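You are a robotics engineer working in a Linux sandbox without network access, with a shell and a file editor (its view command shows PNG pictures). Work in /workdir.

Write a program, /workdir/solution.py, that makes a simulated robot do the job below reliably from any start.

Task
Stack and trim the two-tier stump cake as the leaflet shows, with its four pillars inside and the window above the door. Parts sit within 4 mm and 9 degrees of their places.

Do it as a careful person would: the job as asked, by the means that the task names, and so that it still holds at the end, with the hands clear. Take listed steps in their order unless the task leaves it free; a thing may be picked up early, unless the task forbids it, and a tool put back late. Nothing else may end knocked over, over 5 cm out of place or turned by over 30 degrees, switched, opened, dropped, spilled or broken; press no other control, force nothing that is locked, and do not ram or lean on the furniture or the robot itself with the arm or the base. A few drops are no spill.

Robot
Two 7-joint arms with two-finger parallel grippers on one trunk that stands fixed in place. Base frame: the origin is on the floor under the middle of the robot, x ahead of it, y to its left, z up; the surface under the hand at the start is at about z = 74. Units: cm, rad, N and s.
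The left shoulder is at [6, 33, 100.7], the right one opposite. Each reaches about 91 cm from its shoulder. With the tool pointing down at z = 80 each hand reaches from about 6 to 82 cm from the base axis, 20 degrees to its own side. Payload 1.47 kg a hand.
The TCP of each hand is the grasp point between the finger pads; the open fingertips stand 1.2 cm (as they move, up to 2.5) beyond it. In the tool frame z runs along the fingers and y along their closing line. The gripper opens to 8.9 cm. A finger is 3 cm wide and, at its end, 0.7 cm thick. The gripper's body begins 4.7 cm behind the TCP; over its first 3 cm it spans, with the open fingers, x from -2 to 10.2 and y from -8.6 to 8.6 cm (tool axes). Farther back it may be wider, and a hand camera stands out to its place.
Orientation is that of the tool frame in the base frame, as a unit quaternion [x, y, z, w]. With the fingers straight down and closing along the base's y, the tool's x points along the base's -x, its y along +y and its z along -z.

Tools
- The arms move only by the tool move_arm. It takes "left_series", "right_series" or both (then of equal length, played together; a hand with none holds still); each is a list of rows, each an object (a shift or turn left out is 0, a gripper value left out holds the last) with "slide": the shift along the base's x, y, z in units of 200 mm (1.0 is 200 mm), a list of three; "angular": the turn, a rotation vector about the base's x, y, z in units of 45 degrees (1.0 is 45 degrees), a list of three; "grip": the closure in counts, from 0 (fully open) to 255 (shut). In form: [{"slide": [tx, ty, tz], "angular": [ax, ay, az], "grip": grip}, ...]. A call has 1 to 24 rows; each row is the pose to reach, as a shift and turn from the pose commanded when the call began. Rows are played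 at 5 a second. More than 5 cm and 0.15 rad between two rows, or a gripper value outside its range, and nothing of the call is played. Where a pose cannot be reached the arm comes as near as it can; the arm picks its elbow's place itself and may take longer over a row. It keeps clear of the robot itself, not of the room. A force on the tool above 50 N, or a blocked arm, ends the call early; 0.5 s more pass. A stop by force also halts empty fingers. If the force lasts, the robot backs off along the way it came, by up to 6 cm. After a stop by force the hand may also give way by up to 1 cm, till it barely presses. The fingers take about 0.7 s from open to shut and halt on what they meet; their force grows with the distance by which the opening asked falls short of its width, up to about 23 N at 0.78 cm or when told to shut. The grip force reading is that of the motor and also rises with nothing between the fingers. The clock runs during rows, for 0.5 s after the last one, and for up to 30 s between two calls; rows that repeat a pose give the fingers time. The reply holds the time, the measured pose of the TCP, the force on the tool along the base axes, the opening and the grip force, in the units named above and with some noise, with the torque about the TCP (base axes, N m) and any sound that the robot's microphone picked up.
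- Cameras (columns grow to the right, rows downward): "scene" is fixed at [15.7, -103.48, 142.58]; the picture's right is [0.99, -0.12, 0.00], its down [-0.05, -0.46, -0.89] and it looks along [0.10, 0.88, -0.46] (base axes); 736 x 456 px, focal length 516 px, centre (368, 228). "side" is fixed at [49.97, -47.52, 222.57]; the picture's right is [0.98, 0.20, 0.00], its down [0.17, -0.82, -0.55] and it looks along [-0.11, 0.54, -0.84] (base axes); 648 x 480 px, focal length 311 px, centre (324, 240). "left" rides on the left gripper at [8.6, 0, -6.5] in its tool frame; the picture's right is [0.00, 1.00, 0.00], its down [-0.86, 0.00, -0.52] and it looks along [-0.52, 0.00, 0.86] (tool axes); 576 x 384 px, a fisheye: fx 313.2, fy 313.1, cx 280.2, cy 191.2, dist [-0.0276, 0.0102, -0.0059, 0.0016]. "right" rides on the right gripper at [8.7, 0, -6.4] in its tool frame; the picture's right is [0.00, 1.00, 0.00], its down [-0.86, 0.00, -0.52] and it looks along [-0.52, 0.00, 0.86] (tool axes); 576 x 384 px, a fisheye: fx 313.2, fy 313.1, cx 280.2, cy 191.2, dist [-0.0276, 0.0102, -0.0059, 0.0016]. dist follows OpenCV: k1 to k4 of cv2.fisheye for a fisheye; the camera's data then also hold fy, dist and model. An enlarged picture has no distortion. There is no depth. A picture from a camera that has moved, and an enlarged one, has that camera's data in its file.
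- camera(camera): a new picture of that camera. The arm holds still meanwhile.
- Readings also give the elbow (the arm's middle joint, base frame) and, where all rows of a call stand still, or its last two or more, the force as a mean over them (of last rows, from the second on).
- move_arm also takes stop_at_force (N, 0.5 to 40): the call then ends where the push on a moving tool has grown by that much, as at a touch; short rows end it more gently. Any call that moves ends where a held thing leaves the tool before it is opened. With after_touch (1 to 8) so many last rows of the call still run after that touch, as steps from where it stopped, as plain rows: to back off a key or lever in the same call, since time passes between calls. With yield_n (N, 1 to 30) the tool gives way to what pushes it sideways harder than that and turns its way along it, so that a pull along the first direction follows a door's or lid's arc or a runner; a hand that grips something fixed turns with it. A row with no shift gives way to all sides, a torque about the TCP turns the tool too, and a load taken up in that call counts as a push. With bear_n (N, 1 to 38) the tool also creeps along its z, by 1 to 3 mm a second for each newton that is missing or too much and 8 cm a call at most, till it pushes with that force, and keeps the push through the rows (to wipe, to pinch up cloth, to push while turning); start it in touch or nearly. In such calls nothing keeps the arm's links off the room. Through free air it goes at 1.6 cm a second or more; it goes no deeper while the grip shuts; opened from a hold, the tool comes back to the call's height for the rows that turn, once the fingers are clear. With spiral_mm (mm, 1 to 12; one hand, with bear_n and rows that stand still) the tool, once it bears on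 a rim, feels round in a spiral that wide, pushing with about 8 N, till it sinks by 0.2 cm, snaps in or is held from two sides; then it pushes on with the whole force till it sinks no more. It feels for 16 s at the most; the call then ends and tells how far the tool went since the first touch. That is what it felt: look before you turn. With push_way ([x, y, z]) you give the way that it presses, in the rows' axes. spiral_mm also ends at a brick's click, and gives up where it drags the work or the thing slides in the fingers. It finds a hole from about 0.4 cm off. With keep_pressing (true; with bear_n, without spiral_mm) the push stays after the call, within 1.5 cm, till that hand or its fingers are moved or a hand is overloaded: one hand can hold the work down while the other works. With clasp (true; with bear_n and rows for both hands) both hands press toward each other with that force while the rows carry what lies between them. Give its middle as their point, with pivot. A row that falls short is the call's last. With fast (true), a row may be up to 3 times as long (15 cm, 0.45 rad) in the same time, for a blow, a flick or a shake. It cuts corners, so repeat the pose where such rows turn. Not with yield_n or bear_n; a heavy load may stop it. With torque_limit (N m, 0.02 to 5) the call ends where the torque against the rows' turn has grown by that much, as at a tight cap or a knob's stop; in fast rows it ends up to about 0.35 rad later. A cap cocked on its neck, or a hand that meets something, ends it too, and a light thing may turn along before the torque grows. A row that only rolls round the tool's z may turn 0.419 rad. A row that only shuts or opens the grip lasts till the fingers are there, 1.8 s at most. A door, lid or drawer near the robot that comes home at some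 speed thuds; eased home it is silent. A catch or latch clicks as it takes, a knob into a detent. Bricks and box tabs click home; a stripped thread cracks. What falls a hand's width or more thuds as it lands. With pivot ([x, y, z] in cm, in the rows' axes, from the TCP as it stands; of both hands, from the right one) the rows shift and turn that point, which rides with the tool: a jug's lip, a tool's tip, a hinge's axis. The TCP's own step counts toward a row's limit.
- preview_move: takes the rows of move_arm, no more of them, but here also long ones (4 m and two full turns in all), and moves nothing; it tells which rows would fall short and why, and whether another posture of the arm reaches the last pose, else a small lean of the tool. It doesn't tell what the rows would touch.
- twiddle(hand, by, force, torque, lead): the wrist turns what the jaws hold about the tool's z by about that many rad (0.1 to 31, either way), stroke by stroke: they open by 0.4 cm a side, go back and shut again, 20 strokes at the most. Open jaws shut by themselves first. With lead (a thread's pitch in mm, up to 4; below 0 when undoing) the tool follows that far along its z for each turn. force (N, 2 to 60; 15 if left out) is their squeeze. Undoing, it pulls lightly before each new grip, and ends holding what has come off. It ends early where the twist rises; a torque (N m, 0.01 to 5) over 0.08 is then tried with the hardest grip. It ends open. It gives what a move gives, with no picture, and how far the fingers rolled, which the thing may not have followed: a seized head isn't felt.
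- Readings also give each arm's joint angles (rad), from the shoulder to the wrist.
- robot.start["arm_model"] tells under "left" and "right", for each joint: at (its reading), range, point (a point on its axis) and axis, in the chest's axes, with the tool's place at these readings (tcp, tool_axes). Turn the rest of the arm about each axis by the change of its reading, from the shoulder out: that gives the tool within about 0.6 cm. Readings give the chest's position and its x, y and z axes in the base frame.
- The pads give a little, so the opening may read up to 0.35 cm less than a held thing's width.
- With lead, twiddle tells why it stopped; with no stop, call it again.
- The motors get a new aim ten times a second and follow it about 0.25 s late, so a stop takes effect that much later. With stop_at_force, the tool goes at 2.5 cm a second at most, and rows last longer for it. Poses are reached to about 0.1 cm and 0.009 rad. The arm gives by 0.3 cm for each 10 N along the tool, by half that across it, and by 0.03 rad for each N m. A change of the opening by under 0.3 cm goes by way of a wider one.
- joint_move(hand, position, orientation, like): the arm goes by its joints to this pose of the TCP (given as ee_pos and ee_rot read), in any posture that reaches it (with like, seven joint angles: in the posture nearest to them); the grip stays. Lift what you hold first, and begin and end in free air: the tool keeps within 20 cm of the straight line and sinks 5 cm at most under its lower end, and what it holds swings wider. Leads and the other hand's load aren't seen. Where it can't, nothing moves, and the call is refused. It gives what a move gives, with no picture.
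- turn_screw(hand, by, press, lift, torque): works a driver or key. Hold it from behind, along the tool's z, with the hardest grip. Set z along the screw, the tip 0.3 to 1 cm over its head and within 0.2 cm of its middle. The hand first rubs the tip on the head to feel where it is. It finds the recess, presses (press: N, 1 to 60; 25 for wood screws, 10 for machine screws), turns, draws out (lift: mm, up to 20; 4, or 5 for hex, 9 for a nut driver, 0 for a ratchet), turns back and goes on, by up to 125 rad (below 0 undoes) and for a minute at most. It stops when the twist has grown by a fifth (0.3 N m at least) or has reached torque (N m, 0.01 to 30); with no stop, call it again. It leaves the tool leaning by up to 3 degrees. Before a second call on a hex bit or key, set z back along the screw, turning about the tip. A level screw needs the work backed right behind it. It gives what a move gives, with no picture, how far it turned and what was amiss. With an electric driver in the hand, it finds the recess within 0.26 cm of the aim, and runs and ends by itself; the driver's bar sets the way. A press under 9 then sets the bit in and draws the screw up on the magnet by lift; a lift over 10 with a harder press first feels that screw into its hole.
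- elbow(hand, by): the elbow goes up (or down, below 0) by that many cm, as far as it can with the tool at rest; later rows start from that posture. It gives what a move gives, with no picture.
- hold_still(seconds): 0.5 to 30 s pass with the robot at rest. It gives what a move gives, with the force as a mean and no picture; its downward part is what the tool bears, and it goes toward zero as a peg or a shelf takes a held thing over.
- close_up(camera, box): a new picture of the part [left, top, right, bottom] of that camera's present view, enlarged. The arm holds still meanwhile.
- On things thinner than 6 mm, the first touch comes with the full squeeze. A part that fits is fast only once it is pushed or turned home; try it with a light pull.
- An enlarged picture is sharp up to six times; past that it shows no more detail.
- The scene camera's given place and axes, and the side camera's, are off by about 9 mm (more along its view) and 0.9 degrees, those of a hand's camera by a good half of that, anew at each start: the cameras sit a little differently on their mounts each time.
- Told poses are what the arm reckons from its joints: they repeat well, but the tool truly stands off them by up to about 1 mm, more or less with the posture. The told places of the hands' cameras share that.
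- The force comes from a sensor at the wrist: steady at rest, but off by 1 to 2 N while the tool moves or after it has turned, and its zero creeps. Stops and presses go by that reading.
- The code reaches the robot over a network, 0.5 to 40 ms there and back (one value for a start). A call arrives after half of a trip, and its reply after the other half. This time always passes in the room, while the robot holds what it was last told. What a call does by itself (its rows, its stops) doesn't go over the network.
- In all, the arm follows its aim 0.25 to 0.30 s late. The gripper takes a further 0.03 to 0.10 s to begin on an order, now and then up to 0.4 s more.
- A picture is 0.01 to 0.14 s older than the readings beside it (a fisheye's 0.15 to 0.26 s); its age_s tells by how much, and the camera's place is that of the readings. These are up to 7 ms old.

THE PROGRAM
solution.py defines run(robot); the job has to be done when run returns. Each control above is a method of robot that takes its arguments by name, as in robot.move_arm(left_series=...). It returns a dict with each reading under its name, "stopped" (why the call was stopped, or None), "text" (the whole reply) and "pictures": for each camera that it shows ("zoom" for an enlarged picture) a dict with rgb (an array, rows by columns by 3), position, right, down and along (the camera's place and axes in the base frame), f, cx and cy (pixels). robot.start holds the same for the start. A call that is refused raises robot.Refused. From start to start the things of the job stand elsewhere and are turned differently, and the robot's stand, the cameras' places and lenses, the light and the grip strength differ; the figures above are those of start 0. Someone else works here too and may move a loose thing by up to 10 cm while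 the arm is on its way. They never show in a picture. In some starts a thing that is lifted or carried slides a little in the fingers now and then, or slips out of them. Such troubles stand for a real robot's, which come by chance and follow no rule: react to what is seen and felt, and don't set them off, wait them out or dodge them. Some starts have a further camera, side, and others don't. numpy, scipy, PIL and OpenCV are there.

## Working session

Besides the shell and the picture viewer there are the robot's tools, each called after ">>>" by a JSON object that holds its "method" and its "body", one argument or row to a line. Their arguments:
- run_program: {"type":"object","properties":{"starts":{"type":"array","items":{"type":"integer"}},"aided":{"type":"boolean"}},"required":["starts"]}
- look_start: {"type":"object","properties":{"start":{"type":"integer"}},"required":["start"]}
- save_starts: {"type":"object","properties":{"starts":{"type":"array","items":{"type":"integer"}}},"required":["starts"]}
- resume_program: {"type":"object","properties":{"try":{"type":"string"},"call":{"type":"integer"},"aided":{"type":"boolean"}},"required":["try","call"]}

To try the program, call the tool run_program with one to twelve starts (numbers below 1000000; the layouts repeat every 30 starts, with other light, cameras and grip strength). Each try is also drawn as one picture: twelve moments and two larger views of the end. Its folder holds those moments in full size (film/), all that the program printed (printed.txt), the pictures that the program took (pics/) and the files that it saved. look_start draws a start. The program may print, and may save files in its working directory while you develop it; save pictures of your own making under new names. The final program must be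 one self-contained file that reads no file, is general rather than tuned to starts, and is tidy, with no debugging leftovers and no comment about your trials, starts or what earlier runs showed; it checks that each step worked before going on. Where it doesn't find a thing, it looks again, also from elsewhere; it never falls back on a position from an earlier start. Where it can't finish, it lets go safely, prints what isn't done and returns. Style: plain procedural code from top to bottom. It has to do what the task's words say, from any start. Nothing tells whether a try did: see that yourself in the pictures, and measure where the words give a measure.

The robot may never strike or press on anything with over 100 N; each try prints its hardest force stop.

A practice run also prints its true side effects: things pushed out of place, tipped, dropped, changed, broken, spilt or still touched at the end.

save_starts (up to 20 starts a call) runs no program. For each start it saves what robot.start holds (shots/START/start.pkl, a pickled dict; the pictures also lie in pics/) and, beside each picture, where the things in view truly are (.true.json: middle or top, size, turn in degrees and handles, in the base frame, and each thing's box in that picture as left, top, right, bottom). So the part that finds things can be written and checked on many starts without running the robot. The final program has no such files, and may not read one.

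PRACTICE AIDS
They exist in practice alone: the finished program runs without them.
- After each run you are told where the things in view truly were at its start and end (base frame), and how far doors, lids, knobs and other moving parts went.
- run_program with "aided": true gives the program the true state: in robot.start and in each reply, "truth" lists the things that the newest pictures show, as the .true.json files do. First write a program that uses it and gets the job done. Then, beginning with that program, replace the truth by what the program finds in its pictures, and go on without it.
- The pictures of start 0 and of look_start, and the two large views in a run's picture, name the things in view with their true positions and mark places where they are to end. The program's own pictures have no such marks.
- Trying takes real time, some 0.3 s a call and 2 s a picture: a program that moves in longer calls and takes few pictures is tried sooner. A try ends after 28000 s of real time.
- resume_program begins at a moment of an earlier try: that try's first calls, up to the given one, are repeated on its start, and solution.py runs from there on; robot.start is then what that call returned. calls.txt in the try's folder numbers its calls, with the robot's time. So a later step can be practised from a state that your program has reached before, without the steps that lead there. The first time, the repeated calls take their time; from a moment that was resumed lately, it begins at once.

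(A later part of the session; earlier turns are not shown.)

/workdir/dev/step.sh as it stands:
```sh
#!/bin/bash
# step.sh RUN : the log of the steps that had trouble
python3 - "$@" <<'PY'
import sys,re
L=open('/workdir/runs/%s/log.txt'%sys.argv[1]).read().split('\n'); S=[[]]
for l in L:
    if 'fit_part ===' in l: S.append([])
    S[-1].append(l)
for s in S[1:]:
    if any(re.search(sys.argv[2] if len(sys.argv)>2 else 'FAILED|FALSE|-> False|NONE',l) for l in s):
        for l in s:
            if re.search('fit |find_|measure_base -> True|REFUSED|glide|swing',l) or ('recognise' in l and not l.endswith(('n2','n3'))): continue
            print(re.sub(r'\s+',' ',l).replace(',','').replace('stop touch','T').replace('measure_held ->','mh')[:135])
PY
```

```bash
cd /workdir; python dev/fin.py 043_; dev/step.sh 043_start118 "feel_in|insert|plan_for|push_home|measure_held|grasp" | grep -v "mh True\| T [0-9]" | cut -c1-220 | tail -50
```

```text
043_start115 7 fungus [-0.176 -0.274 -0.02  -0.5    3.   ]
043_start57 1 pillar [ 0.166 -0.247  0.025  0.     0.   ]
043_start57 10 toadstool [-0.013 -0.277 -0.02   0.     0.   ]
0 pillar 8 [ 0.   -0.11  0.03  0.    0.  ] [0.06 0.06 0.   0.   0.  ] max 0.19
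1 pillar 8 [ 0.01 -0.11  0.03  0.    0.  ] [0.09 0.08 0.   0.   0.  ] max 0.3
2 pillar 8 [-0.01 -0.12  0.03  0.    0.  ] [0.06 0.04 0.   0.   0.  ] max 0.19
3 pillar 8 [ 0.   -0.08  0.03  0.    0.  ] [0.04 0.06 0.   0.   0.  ] max 0.17
4 tier 8 [ 0.01 -0.09  0.    0.    0.  ] [0.05 0.06 0.   0.71 0.  ] max 0.23
5 door 8 [-0.01 -0.05  0.    0.    0.  ] [0.08 0.04 0.   0.71 0.  ] max 0.13
6 fungus 8 [-0.1  -0.03 -0.09 -0.62  3.  ] [0.09 0.05 0.   0.48 0.  ] max 0.24
7 fungus 8 [-0.08 -0.12 -0.02 -0.25  3.  ] [0.08 0.07 0.   0.43 0.  ] max 0.33
8 fungus 8 [ 0.04 -0.17 -0.08  0.5   3.  ] [0.08 0.03 0.   0.5  0.  ] max 0.25
9 toadstool 8 [ 0.01 -0.12 -0.02  0.    0.  ] [0.08 0.06 0.   0.   0.  ] max 0.21
10 toadstool 8 [ 0.01 -0.12 -0.02  0.    0.  ] [0.04 0.08 0.   0.   0.  ] max 0.28
11 candle 8 [ 0.01 -0.08  0.    0.    0.  ] [0.06 0.08 0.   0.   0.  ] max 0.21
12 candle 8 [-0.04 -0.06  0.    0.    0.  ] [0.07 0.04 0.   0.   0.  ] max 0.2
13 candle 8 [-0.01 -0.08  0.    0.    0.  ] [0.08 0.06 0.   0.   0.  ] max 0.22
 417 656 recognise -> fungus [40.87 4.9 74.48] h0.2 t0.8 0.94 n2
 417 656 plan_for -> right fam0 c1.8 final True w6.0 pick [40.91 3.04 76.48] h-89.9 t176.0 put [49.68 -17.23 82.84] h-129.6 t176.0
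 430 680 grasp -> True open 4.52 gf 11.8 at [40.86 4.99 74.49] h0.4 t0.7 ERR [0.06 0.17 -0.06] yaw 0/0 tilt 1/0
 441 697 feel_in -> in at [0.02 -2.23 -0.02 0.1 -0.2 -0.1]
 443 701 push_home -> True end [-0.02 0.06 -0.02 -0.1 0.2 -0.1]
 446 704 sits -> home [0.01 0.0 0.0 2.4 0.2 -0.1] ERR [0.08 0.08 -0.01] yaw -40/-40 tilt 2/3
 446 704 fit_part === fungus
 452 712 recognise -> fungus [39.59 -37.72 74.49] h-0.0 t0.3 0.97 n2
 452 712 plan_for -> right fam457 c6.6 final False w2.6 pick [39.59 -35.93 76.64] h90.0 t179.7 put [60.8 -47.38 76.63] h90.0 t180.0
 461 728 grasp -> True open 1.53 gf 11.9 at [39.59 -37.78 74.5] h-0.1 t0.1 ERR [0.19 -0.01 -0.05] yaw -0/0 tilt 0/0
 463 731 set_down [60.8 -49.18 74.48] h0.0 t0.0
 475 749 recognise -> fungus [60.92 -49.12 74.49] h-0.5 t0.7 0.95 n2
 475 749 plan_for -> right fam0 c1.9 final True w6.0 pick [60.91 -51.0 76.47] h-90.5 t175.3 put [48.37 -1.44 82.3] h139.4 t176.0
 483 764 grasp -> True open 4.48 gf 11.5 at [60.87 -49.09 74.5] h-0.3 t0.8 ERR [0.17 0.18 -0.05] yaw -0/0 tilt 1/0
 495 787 feel_in -> in at [-0.02 -2.18 0.01 0.3 0.1 0.3]
 499 794 push_home -> True end [-0.02 -0.08 -0.05 -0.2 -0.0 -0.2]
 505 800 sits -> home [0.03 -0.06 -0.14 2.4 -0.1 -0.4] ERR [0.03 0.15 -0.08] yaw -131/-130 tilt 2/3
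 505 800 fit_part === toadstool
 515 816 recognise -> toadstool [58.02 33.86 74.67] h103.3 t73.2 0.86 n2
 515 816 plan_for -> left fam24 c5.4 final True w3.9 pick [58.76 30.73 77.07] h103.3 t144.8 put [49.84 -4.61 87.95] h-145.1 t142.0
 523 831 grasp -> True open 3.00 gf 11.7 at [58.03 33.84 74.67] h103.1 t73.3 ERR [0.03 0.08 -0.06] yaw 103/13 tilt 73/73
 535 856 feel_in -> in at [0.04 -0.07 1.52 0.0 -0.2 0.0]
 537 860 push_home -> True end [-0.01 0.05 -0.09 -0.2 0.3 0.0]
 540 863 sits -> home [0.08 0.02 -0.04 -0.4 -0.4 -0.1] ERR [0.08 0.12 -0.04] yaw -145/124 tilt 1/0
 540 863 fit_part === toadstool
 552 879 recognise -> toadstool [54.96 14.78 74.68] h66.5 t72.5 0.85 n2
 552 879 plan_for -> left fam72 c3.8 final True w3.9 pick [53.83 12.18 77.21] h66.5 t157.5 put [50.06 -13.84 87.64] h170.0 t130.0
 567 908 grasp -> True open 3.00 gf 11.6 at [54.91 14.71 74.68] h66.7 t72.6 ERR [0.06 0.1 -0.04] yaw 67/-162 tilt 73/73
 581 937 feel_in -> in at [-0.04 0.02 1.54 0.0 0.0 -0.0]
 583 941 push_home -> True end [0.03 0.03 -0.09 0.0 0.0 -0.0]
 586 944 sits -> home [0.1 0.02 0.01 -0.2 0.5 -0.2] ERR [0.01 0.14 0.01] yaw 170/-30 tilt 0/0
 586 944 fit_part === candle
 586 944 plan_for -> left fam48 c2.0 final True w2.1 pick [65.2 22.68 81.86] h106.6 t168.0 put [57.09 -8.19 96.15] h-40.6 t168.0
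 596 963 grasp -> True open 0.92 gf 16.2 at [65.02 23.2 74.43] h-88.4 t0.1 ERR [0.03 0.1 -0.02] yaw -88/-89 tilt 0/0
 608 982 feel_in -> in at [-0.0 -0.06 1.41 -0.0 0.3 0.0]
 610 986 push_home -> True end [0.02 0.02 -0.2 0.2 -0.1 -0.5]
 613 989 sits -> home [-0.05 0.05 0.06 0.3 0.3 0.8] ERR [0.16 0.12 0.12] yaw 125/124 tilt 0/0
 613 989 fit_part === candle
 613 989 plan_for -> left fam0 c2.8 final True w2.1 pick [65.16 19.17 81.91] h121.6 t180.0 put [59.06 -6.0 96.19] h-115.4 t179.9
 622 1003 grasp -> True open 0.88 gf 16.4 at [65.12 19.3 74.43] h-88.4 t0.5 ERR [0.03 0.17 -0.02] yaw -88/-89 tilt 0/0
 635 1026 feel_in -> in at [-0.08 -0.06 1.39 -0.1 0.3 -0.2]
 637 1030 push_home -> True end [0.02 0.02 -0.18 0.2 -0.1 0.4]
 640 1033 sits -> home [-0.19 -0.05 0.06 -0.5 1.3 0.5] ERR [0.0 -0.05 0.11] yaw 35/34 tilt 1/0
 640 1033 fit_part === candle
 640 1033 plan_for -> left fam48 c3.6 final True w2.1 pick [64.78 15.29 81.86] h-13.4 t168.0 put [59.07 -10.43 96.12] h-40.4 t168.0
 648 1046 grasp -> True open 0.88 gf 16.5 at [65.17 15.29 74.43] h-88.4 t0.3 ERR [-0.01 0.18 -0.02] yaw -88/-89 tilt 0/0
 660 1066 feel_in -> in at [0.0 0.03 1.43 0.1 0.4 0.1]
 662 1070 push_home -> True end [0.01 0.01 -0.17 -0.1 0.0 -0.0]
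 665 1074 sits -> home [0.01 -0.08 0.01 -1.0 0.3 -0.0] ERR [0.04 0.13 0.06] yaw -115/-115 tilt 1/0
```

```bash
cd /workdir; sed -n 255,366p dev/src/e_task.py
```

```text
            if inspect(thing) if kind in AREAS else measure_anew(thing):
                thing["rough"], thing["lost"] = False, None
                return True
            thing["pose"] = state["places"][kind].pop(0) if state["places"].get(kind) else None
    return False


def holds(hand, grip):
    return state["readings"][hand + "_grip_force"] > 4 and abs(opening_of(hand) - grip["pressed"]) < 0.6


def let_go(hand, thing, grip):
    """Opens the fingers a little and draws the hand back."""
    tool = tool_of(hand)
    if thing["held"]:
        thing["pose"], thing["held"] = tool @ thing["held"][1], None
    set_opening(hand, grip["opening"])
    if grip["lead"]:
        slide(hand, tool @ shift(grip["lead"]), step=0.7)
    slide(hand, tool @ shift(grip["lead"], 0, -HOVER), step=1.5, settle=2)


def straddle(hand, grip):
    """Slides the fingers sideways over a part that barely fits between them, once a light pinch has centred it."""
    start = tool_of(hand)
    slide(hand, start @ shift(-0.8), step=0.2, settle=1)
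    set_opening(hand, grip["width"] - 0.75)
    set_opening(hand, grip["opening"])
    slide(hand, tool_of(hand) @ shift(0.6 - grip["lead"]), step=0.15, guard=5)
    return (inv(start) @ tool_of(hand))[0, 3] < 0.7 - grip["lead"]


def grasp(thing, hand, grip):
    """Measures a part once more from just above and grips it."""
    state["busy"] = hand
    if not travel(hand, thing["pose"] @ grip["tool"] @ shift(grip["lead"], 0, -HOVER)):
        return False
    set_opening(hand, grip["opening"])
    pic = zoom(hand, corners_of(thing["shape"], thing["pose"], 1.0))
    sigma = (0.4, 0.4, 0.02, 1.5, 1.5, 0.1) if thing["base"] else (0.3, 0.3, 0.03, 0.5, 0.5, 2)
    starts = [(x, y, 0, 0, 0, 0) for x, y in ((0.8, 0), (-0.8, 0), (0, 0.8), (0, -0.8))]
    pose, support = best_fit([pic], thing["shape"], thing["pose"], sigma, neighbours(thing),
                             upright_axes(thing, thing["pose"]), starts)
    if support < 0.55:
        return False
    thing["pose"], before = pose, pose @ grip["tool"] @ shift(grip["lead"])
    free = slide(hand, before @ shift(z=-4.5), step=1.5) and slide(hand, before @ shift(z=-0.8), step=0.4, guard=4)
    if free and not slide(hand, before, step=0.1, guard=3):
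        free = (inv(before) @ tool_of(hand))[2, 3] > -0.3
        slide(hand, tool_of(hand) @ shift(z=-0.1))
    if free and grip["lead"]:
        free = straddle(hand, grip)
        pose = pose @ shift(*(inv(pose) @ tool_of(hand) - grip["tool"])[:2, 3]) if free else pose
    if free:
        set_opening(hand, grip["shut"])
        lacking = (16 if thing["kind"] == "tier" else 12) - state["readings"][hand + "_grip_force"]
        if lacking > 2:
            set_opening(hand, grip["shut"] - min(0.32, lacking / 30))
    if not free or not holds(hand, grip):
        let_go(hand, thing, grip)
        return False
    thing["held"], thing["from"], thing["base"] = (hand, inv(tool_of(hand)) @ pose), (pose, thing["base"]), None
    return True


def lift(thing):
    """Lifts a part that has been gripped; one whose tab is in the cake is drawn out first."""
    (hand, _), cake = thing["held"], things_of("cake")[0]
    tip = apply(thing["pose"], [(0, 2.7, 0)])
    if thing["kind"] in TABBED and clearance(tip, placed(cake["shape"][:1], cake["pose"])) < 0.1:
        if not slide(hand, shift(*-3.5 * thing["pose"][:3, 1]) @ tool_of(hand), step=0.4, guard=6):
            return False
    return slide(hand, shift(z=3) @ tool_of(hand), step=0.5, guard=10) and slide(hand, shift(z=3) @ tool_of(hand), step=1.5)


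def measure_held(thing, grip):
    """Measures how a part sits in the fingers, where it may have slid. False if it isn't seen there."""
    hand, held = thing["held"]
    share = 1 if thing["kind"] in RACK_PLACES else np.clip(opening_of(hand) / grip["width"], 0.85, 1)
    shape = [moved(piece, inv(held) @ np.diag([1, share, 1, 1]) @ held) for piece in thing["shape"]]
    tool, others = tool_of(hand), neighbours(thing)
    pic, axes = zoom(hand, corners_of(shape, tool @ held, 0.8)), tool @ shift(z=fingertip(grip["pressed"]) - 0.8)
    pose, support = fit([pic], shape, tool @ held, (0.04, 0.1, 0.04, 0.4, 0.4, 1), others, 0.3, axes)
    slid = norm((inv(axes) @ pose @ inv(tool @ held) @ axes)[[0, 2], 3]) > 0.15
    if slid or support < 0.8:
        starts = [(x, 0, z, 0, pitch, 0)
                  for x, z, pitch in ((0, 0.6, 0), (0, 1.2, 0), (0.6, 0, 0), (-0.6, 0, 0), (0, 0, 10), (0, 0, -10))]
        loose = best_fit([pic], shape, tool @ held, (0.2, 0.1, 0.4, 1, 5, 3), others, axes, starts)
        if loose[1] > support + (0 if slid else 0.08):
            pose, support = loose
    if support > 0.5:
        thing["held"] = hand, inv(tool) @ pose
    return support > 0.5


def measure_base(base, grip, hand, like):
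    """Looks at the holes of the tier that a held part goes onto, and corrects the cake's pose."""
    cake = things_of("cake")[0]
    known = cake["pose"]
    for again in range(3):
        if again:
            pose = find_cake([snap(hand)] if again == 1 else survey(), 0.5)
            move_thing(cake, known if pose is None else pose)
        pic = view([hand], hole_places(base), skip=[base], like=like)
        if not holds(hand, grip):
            break
        if pic:
            pose, support = best_fit([pic], base["shape"], base["pose"], (0.5, 0.5, 0.03, 0.05, 0.05, 1 + again),
                                     neighbours(base), base["pose"], [(0, 0, 0, 0, 0, yaw) for yaw in (4, -4, 8, -8) if again])
            if support > 0.55:
                move_thing(cake, pose @ inv(base["pose"]) @ cake["pose"])
                return True
```

```bash
cd /workdir; dev/step.sh 043_start118 | grep -v "mh True\| T [0-9]" | cut -c1-220 | grep -n "FAILED\|FALSE" ; dev/step.sh 043_start118 | cut -c1-200 | grep -B40 -A25 "insert -> FALSE" | head -110
```

```text
4: 139 211 feel_in -> FAILED
5: 175 259 feel_in -> FAILED
6: 176 260 insert -> FALSE
 93 147 fit_part === pillar
 93 147 plan_for -> left fam48 c3.8 final True w3.0 pick [70.14 22.92 84.42] h1.6 t168.0 put [60.76 -10.05 85.12] h-40.1 t168.0
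 102 162 grasp -> True open 1.81 gf 17.5 at [70.6 22.98 74.43] h-88.4 t0.1 ERR [-0.0 0.19 -0.09] yaw -88/-89 tilt 0/0
 111 174 mh True ERR [0.07 0.15 -0.05] yaw -130/-131 tilt 0/0
 114 179 T 2.5 [60.76 -10.21 93.9] F [-0.1 0.1 -0.2]
 116 180 mh True ERR [0.07 0.16 -0.03] yaw -130/-131 tilt 0/1
 118 184 T 2.5 [60.93 -10.33 94.0] F [-0.1 0.8 0.2]
 120 186 mh True ERR [0.12 0.11 0.0] yaw -130/-131 tilt 0/2
 122 189 T 2.5 [60.59 -9.94 94.01] F [-0.3 -0.4 0.5]
 124 191 mh True ERR [0.2 0.05 -0.06] yaw -130/-131 tilt 0/3
 126 194 T 2.5 [60.61 -10.26 94.05] F [0.0 0.2 0.1]
 128 195 mh True ERR [0.19 0.06 -0.06] yaw -130/-131 tilt 0/2
 130 199 T 2.5 [60.87 -10.04 93.93] F [0.4 -0.1 1.0]
 132 201 mh True ERR [0.24 0.03 -0.07] yaw -130/-131 tilt 0/3
 134 204 T 2.5 [61.05 -10.48 94.0] F [-0.2 0.2 -0.2]
 136 206 mh True ERR [0.18 -0.03 -0.07] yaw -130/-131 tilt 0/3
 138 210 T 2.5 [60.41 -9.89 94.0] F [-0.3 0.3 0.9]
 139 211 feel_in -> FAILED
 147 220 mh True ERR [0.21 0.05 -0.1] yaw -130/-131 tilt 0/3
 150 226 T 2.5 [60.72 -10.14 93.96] F [0.6 -0.3 1.1]
 152 227 mh True ERR [0.06 0.16 -0.03] yaw -130/-130 tilt 3/4
 154 231 T 2.5 [60.79 -10.14 94.03] F [0.0 -0.1 0.9]
 156 232 mh True ERR [0.08 0.14 -0.02] yaw -130/-131 tilt 0/1
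 158 237 T 2.5 [60.52 -9.98 93.88] F [0.0 0.1 0.1]
 160 239 mh True ERR [0.08 0.14 0.01] yaw -130/-130 tilt 0/0
 162 242 T 2.5 [60.45 -10.19 94.02] F [-0.3 0.1 -0.2]
 164 244 mh True ERR [0.01 0.18 -0.08] yaw -130/-131 tilt 0/0
 166 247 T 2.5 [60.77 -9.89 94.02] F [0.3 -0.2 0.5]
 168 249 mh True ERR [0.03 0.14 -0.06] yaw -130/-130 tilt 0/0
 170 252 T 2.5 [60.93 -10.27 93.97] F [0.4 0.0 0.7]
 172 254 mh True ERR [0.04 0.16 -0.04] yaw -130/-131 tilt 1/0
 174 258 T 2.5 [60.36 -9.79 93.93] F [-0.2 0.1 1.3]
 175 259 feel_in -> FAILED
 176 260 insert -> FALSE
 176 260 set_down [70.6 22.98 74.43] h-88.4 t0.1
 180 268 mh True ERR [0.03 0.1 -0.08] yaw -88/-88 tilt 0/1
 183 273 feel_in -> in at [0.05 -0.02 1.71 -0.1 -0.2 -0.2]
 185 276 T 2.5 [70.01 22.87 84.34] F [0.2 0.0 0.6]
 187 280 plan_for -> left fam48 c3.8 final True w3.0 pick [70.29 17.72 84.42] h1.6 t168.0 put [60.75 -10.07 85.11] h-40.1 t168.0
 194 290 grasp -> True open 1.81 gf 17.9 at [70.74 17.78 74.43] h-88.4 t0.1 ERR [0.04 0.19 -0.09] yaw -88/-89 tilt 0/0
 203 304 mh True ERR [0.04 0.11 -0.01] yaw -130/-130 tilt 0/1
 206 309 feel_in -> in at [-0.02 -0.02 8.41 -0.3 -0.2 -0.0]
 209 317 push_home -> True end [0.0 0.01 2.19 0.2 -0.0 -0.0]
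 212 320 sits -> home [-0.09 -0.08 0.13 0.1 -0.1 0.0] ERR [0.06 0.1 0.02] yaw -130/-131 tilt 0/0
```

```bash
cd /workdir; cat dev/wrap.py | head -130; sed -n 1,400p runs/043_start118/printed.txt | awk '$1>=60 && $1<=215' | cut -c1-200 | grep -v "^ *[0-9]* [0-9]* slide\| T [0-9]" | head -90
```

```text
# ================================================================ DEV ONLY
import pickle as _pk, time as _tm, os as _os, traceback as _tb, functools as _ft, sys as _sys
_L=dict(n=0,calls=[],lines=[],depth=0,t0=_tm.time(),truth={},ims=0,treal=0.0)
_OUT=_os.environ.get('DEVOUT','.')
def _log(*a):
    _L['lines'].append('%4d %5.0f '%(_L['n'],state.get('readings',{}).get('time_s',0))+' '*_L['depth']+' '.join(str(x) for x in a))
def _r(v,n=2): return np.round(np.asarray(v,float),n).tolist()
def _ps(T): return None if T is None else '%s h%.1f t%.1f'%(_r(T[:3,3]),math.degrees(math.atan2(T[1,0],T[0,0])),tilt_of(T))
def _six(D): return _r(D[:3,3])+_r(turn_of(D),1)
_call0=call
def call(control,**kw):
    t=_tm.time(); _L['n']+=1
    try: r=_call0(control,**kw)
    except Exception as e:
        _L['calls'].append((control,kw,('refused',str(e)))); _log('REFUSED',control,str(e)[:200]); raise
    _L['treal']+=_tm.time()-t
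    _L['calls'].append((control,kw,{k:(v if k!='pictures' else {a:{c:d for c,d in b.items() if c!='rgb'} for a,b in v.items()}) for k,v in r.items()}))
    if r['stopped']:
        h='left' if 'left_series' in kw or kw.get('hand')=='left' else 'right'
        _log('stop',str(r['stopped'])[:90] if 'changed by as much' not in r['stopped'] else 'touch',kw.get('stop_at_force'),_r(tool_of(h)[:3,3]),'F',r.get(h+'_wrist_force'))
    for l in r['text'].split('\n'):
        if 'sound' in l.lower() or 'thud' in l or 'heard' in l: _log('SOUND',l[:150])
    return r
_L['fits']=[]; _L['pics']=[]
def _slim(p): return {k:v for k,v in p.items() if k!='rgb' and isinstance(k,str) and k not in COLOURS}
def _kind(shape): return next((k for k,v in SHAPES.items() if v is shape),shape)
_rp0=read_picture
def read_picture(*a):
    p=_rp0(*a); p['n']=_L['n']; _L['pics'].append(_slim(p)); return p
_fit0=fit
def fit(pics,shape,pose,sigma,others=(),reach=0.6,axes=None):
    P,q=_fit0(pics,shape,pose,sigma,others,reach,axes)
    who=_sys._getframe(1).f_code.co_name
    if who=='best_fit': who=_sys._getframe(2).f_code.co_name+'+'
    if who!='recognise' and not any(f['n']==_L['n'] and f['who']==who for f in _L['fits'][-1:]):
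        _L['fits'].append(dict(n=_L['n'],who=who,pics=[_slim(p) for p in pics],kind=_kind(shape),pose=pose,sigma=sigma,others=list(others),reach=reach,axes=axes,out=P,q=q,tint=state['table tint']))
    if who not in('recognise',):
        A=pose if axes is None else axes
        _log('fit',who,_six(inv(A)@P@inv(pose)@A),'sup %.2f'%q)
        _save(pics[-1],shape,P,others,who)
    return P,q
def _save(pic,shape,P,others,who):
    im=np.ascontiguousarray(pic['rgb'][...,::-1].clip(0,255).astype(np.uint8))
    e=find_edges(pic,shape,P,list(others),0.12)
    if e:
        w=apply(P,e['points'])
        for u,r,k in zip(project(pic,w),misfit(e,w),e['worth']):
            cv2.circle(im,tuple(np.round(u*4).astype(int)),6 if pic['dist'] is None else 2,(0,255,0) if abs(r)<.07 and k>.12 else (255,0,255),-1,cv2.LINE_AA,2)
    cv2.imwrite(_OUT+'/f%04d_%s.jpg'%(_L['n'],who),im,[1,85])
def _trace(name,show=None,pre=None):
    f=globals()[name]
    def g(*a,**k):
        if pre: _log(name,pre(*a,**k))
        _L['depth']+=1
        try: r=f(*a,**k)
        finally: _L['depth']-=1
        s=show(r,*a,**k) if show else r
        if s is not None: _log(name,'->',s)
        return r
    globals()[name]=g
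def _rec(r,thing,look,pics,mid):
    _save(pics[-1],thing['shape'],r[0],[],'rec%d'%_L['ims']); _L['ims']+=1
    return '%s %s %.2f n%d'%(look,_ps(r[0]),r[1],len(pics))
_trace('recognise',_rec)
_ls0=least_squares
def least_squares(*a):
    o=_ls0(*a); _log('cost %.0f'%o.cost); return o
_trace('calibrate',lambda r,c:'%s %s '%(r,_ps(c['pose']))+' '.join('%s %s'%(_six(state['mount'][h]),_r(state['bias'][h])) for h in HANDS))
_trace('find_tier',lambda r,k,p,*a,**kw:'%s %s %.2f'%(k,_ps(r[0]),r[1]) if _L['depth']!=1 or state['surveys'] else None)
_trace('find_rack',lambda r,*a:str(_ps(r)))
_trace('find_leaflet',lambda r,*a:_ps(r))
_trace('find_ring',lambda r,*a:str(_ps(r)))
_trace('find_boards',lambda r,*a:[(_ps(p),_r(s[0]['corners'][-1,:2]*2,1)) for p,s in r])
_trace('free_move',lambda r,h,g:None if r else 'FAILED %s to %s from %s'%(h,_ps(g),_ps(tool_of(h))))
_trace('go_to_best',lambda r,*a:None if r else 'FAILED')
_trace('plan_for',lambda r,t,g:'NONE' if r is None else '%s fam%d c%.1f final %s w%.1f pick %s put %s'%(r['hand'],r['grip']['family'],r['cost'],r['final'],r['grip']['opening'],_ps(t['pose']@r['grip']['tool']),_ps(r['target']@r['grip']['tool'])))
_MID={'door':('door',(0,0,-.1)),'fungus':('fungus',(0,-.125,.15)),'toadstool':('toadstool',(0,0,.92)),'pillar':('pillar',(0,0,4.575)),'tier':('small',(0,0,2.65)),'candle':('candle',(0,0,3.75)),'cake':('large',(0,0,-5.1))}
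def _err(kind,P):
    T=next((c[2]['truth'] for c in _L['calls'][::-1] if c[0] in('camera','close_up') and 'truth' in c[2]),None)
    if T is None or P is None: return ''
    T=[t for t in (T['things'] if isinstance(T,dict) else T) if _MID[kind][0] in t['name'] and 'board' not in t['name']]
    if not T: return 'unseen'
    c=apply(P,_MID[kind][1]); t=min(T,key=lambda t:norm(c-t['centre']))
    return 'ERR %s yaw %.0f/%.0f tilt %.0f/%.0f'%(_r(c-t['centre']),math.degrees(math.atan2(P[1,0],P[0,0])),t['yaw'],tilt_of(P),t['tilt'])
_trace('grasp',lambda r,t,h,g:'%s open %.2f gf %.1f at %s %s'%(r,opening_of(h),state['readings'][h+'_grip_force'],_ps(t['pose']),_err(t['kind'],t['pose'])))
_trace('measure_held',lambda r,t,g:'%s %s'%(r,_err(t['kind'],tool_of(t['held'][0])@t['held'][1])))
_trace('measure_base',lambda r,b,*a:'%s %s'%(r,_err(b['kind'],b['pose'])))
_trace('sits',lambda r,t,h,g:'%s %s %s'%(r if r=='home' else 'FALSE '+str(r),_six(inv(g)@t['pose']),_err(t['kind'],t['pose'])))
_fi0=feel_in
def feel_in(t,g,goal,d):
    for line in _fi0(t,g,goal,d):
        _log('feel_in -> in at %s'%_six(inv(goal)@tool_of(t['held'][0])@t['held'][1])); yield line
    _log('feel_in -> FAILED')
_trace('push_home',lambda r,t,goal,*a:'%s end %s'%(r,_six(inv(goal)@tool_of(t['held'][0])@t['held'][1])))
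for _n in('inspect','locate','insert','measure_anew','lift','glide','swing'): _trace(_n,lambda r,*a,**k:None if r else 'FALSE')
_trace('push_clear',lambda r,t:_ps(t['pose']),lambda t:_ps(t['pose']))
_trace('take_stock',lambda r:None,lambda:'')
_trace('set_down',lambda r,*a:None,lambda t,g,p,*a:_ps(p))
_trace('fit_part',lambda r,*a:None if r else 'FAILED',lambda k,b,s:'=== '+k)
_L.update(step=0,skip=0,resume=None)
_fp0=fit_part
def fit_part(*a):
    _L['step']+=1
    if _L['step']<=_L['skip']: return True
    _pk.dump((_L['step'],_L['n'],dict({k:v for k,v in state.items() if k not in('robot','survey','readings')},readings={k:v for k,v in state['readings'].items() if k!='pictures'},first={h:dict(_slim(p),rgb=p['rgb'].astype(np.uint8)) for h,p in state['first'].items()})),open(_OUT+'/state_%04d.pkl'%_L['n'],'wb'))
    return _fp0(*a)
_prep0=prepare
def prepare(robot):
    if not _L['resume']: return _prep0(robot)
    step,_L['n0'],s=_pk.load(open(_L['resume'],'rb')); _L['skip']=step-1
    s.setdefault('bias',{h:np.zeros(7) for h in HANDS}); state.update(s); state['robot']=robot; state['readings'].update(robot.start)
    for t in state['things']:
        if t['kind'] in SHAPES: t['shape']=SHAPES[t['kind']]
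        t.setdefault('moves',0); t.setdefault('pushes',0); t.setdefault('rough',False); t.setdefault('lost',None)
    return True
_run0=run
def run(robot):
    try: _run0(robot)
    except BaseException: _log(_tb.format_exc()); print(_tb.format_exc()[-700:])
    open(_OUT+'/log.txt','w').write('\n'.join(_L['lines'])+'\n')
    _pk.dump((_L['calls'],robot.start),open(_OUT+'/calls.pkl','wb'))
    _pk.dump(_L['fits'],open(_OUT+'/fits.pkl','wb'))
    _pk.dump(dict(pics=[_slim(p) for p in _L['pics']],tint=state['table tint'],mount=state['mount'],bias=state['bias'],table=state['table']),open(_OUT+'/pics.pkl','wb'))
    bad=[l[11:].strip()[:60] for l in _L['lines'] if any(w in l for w in('FAIL','FALSE','REFUSED','NONE','False','SOUND'))]
    print('calls',_L['n'],'sim %.0f real %.0f robot %.0f'%(state['readings']['time_s'],_tm.time()-_L['t0'],_L['treal']),'flags',len(bad),bad[:4])
```

```bash
cd /workdir; awk '$1>=80 && $1<=212' runs/043_start118/log.txt | grep -v "stop touch" | grep "measure_base\|sits\|fit_part\|feel_in" | cut -c1-200; ls runs/043_start118/f01[0-5]* runs/043_start118/f02[01]*
```

```text
  81   126    fit measure_base+ [0.02, -0.02, -0.0, -0.0, -0.0, 0.0] sup 1.00
  81   126   measure_base -> True ERR [-0.01, 0.05, -0.07] yaw -85/-85 tilt 0/0
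  87   136   feel_in -> in at [0.02, -0.01, 8.4, -0.3, 0.0, 0.0]
  93   147   fit sits+ [-0.0, 0.03, 0.07, -0.0, 0.0, 0.0] sup 0.96
  93   147  sits -> home [-0.0, 0.03, 0.07, -0.0, 0.0, 0.0] ERR [0.09, 0.14, -0.03] yaw 5/4 tilt 0/0
  93   147 fit_part === pillar
 108   171    fit measure_base+ [0.02, -0.0, -0.0, -0.0, 0.0, -0.0] sup 1.00
 108   171   measure_base -> True ERR [-0.01, 0.03, -0.07] yaw -85/-85 tilt 0/0
 139   211   feel_in -> FAILED
 144   217    fit measure_base+ [-0.0, -0.01, -0.0, -0.0, 0.0, -0.0] sup 1.00
 144   217   measure_base -> True ERR [-0.03, 0.03, -0.08] yaw -85/-85 tilt 0/0
 175   259   feel_in -> FAILED
 183   273   feel_in -> in at [0.05, -0.02, 1.71, -0.1, -0.2, -0.2]
 200   299    fit measure_base+ [0.02, 0.02, 0.0, -0.0, 0.0, 0.0] sup 1.00
 200   299   measure_base -> True ERR [-0.01, 0.01, -0.08] yaw -85/-85 tilt 0/0
 206   309   feel_in -> in at [-0.02, -0.02, 8.41, -0.3, -0.2, -0.0]
 212   320   fit sits+ [-0.0, 0.13, 0.13, -0.1, -0.0, 0.0] sup 1.00
 212   320  sits -> home [-0.09, -0.08, 0.13, 0.1, -0.1, 0.0] ERR [0.06, 0.1, 0.02] yaw -130/-131 tilt 0/0
 212   320 fit_part === pillar
runs/043_start118/f0108_measure_base+.jpg
runs/043_start118/f0111_measure_held.jpg
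runs/043_start118/f0116_measure_held.jpg
runs/043_start118/f0120_measure_held.jpg
runs/043_start118/f0124_measure_held.jpg
runs/043_start118/f0128_measure_held.jpg
runs/043_start118/f0132_measure_held.jpg
runs/043_start118/f0136_measure_held.jpg
runs/043_start118/f0144_measure_base+.jpg
runs/043_start118/f0147_measure_held+.jpg
runs/043_start118/f0147_measure_held.jpg
runs/043_start118/f0152_measure_held+.jpg
runs/043_start118/f0152_measure_held.jpg
runs/043_start118/f0156_measure_held.jpg
runs/043_start118/f0200_measure_base+.jpg
runs/043_start118/f0203_measure_held.jpg
runs/043_start118/f0212_sits+.jpg
runs/043_start118/f0216_grasp+.jpg
```

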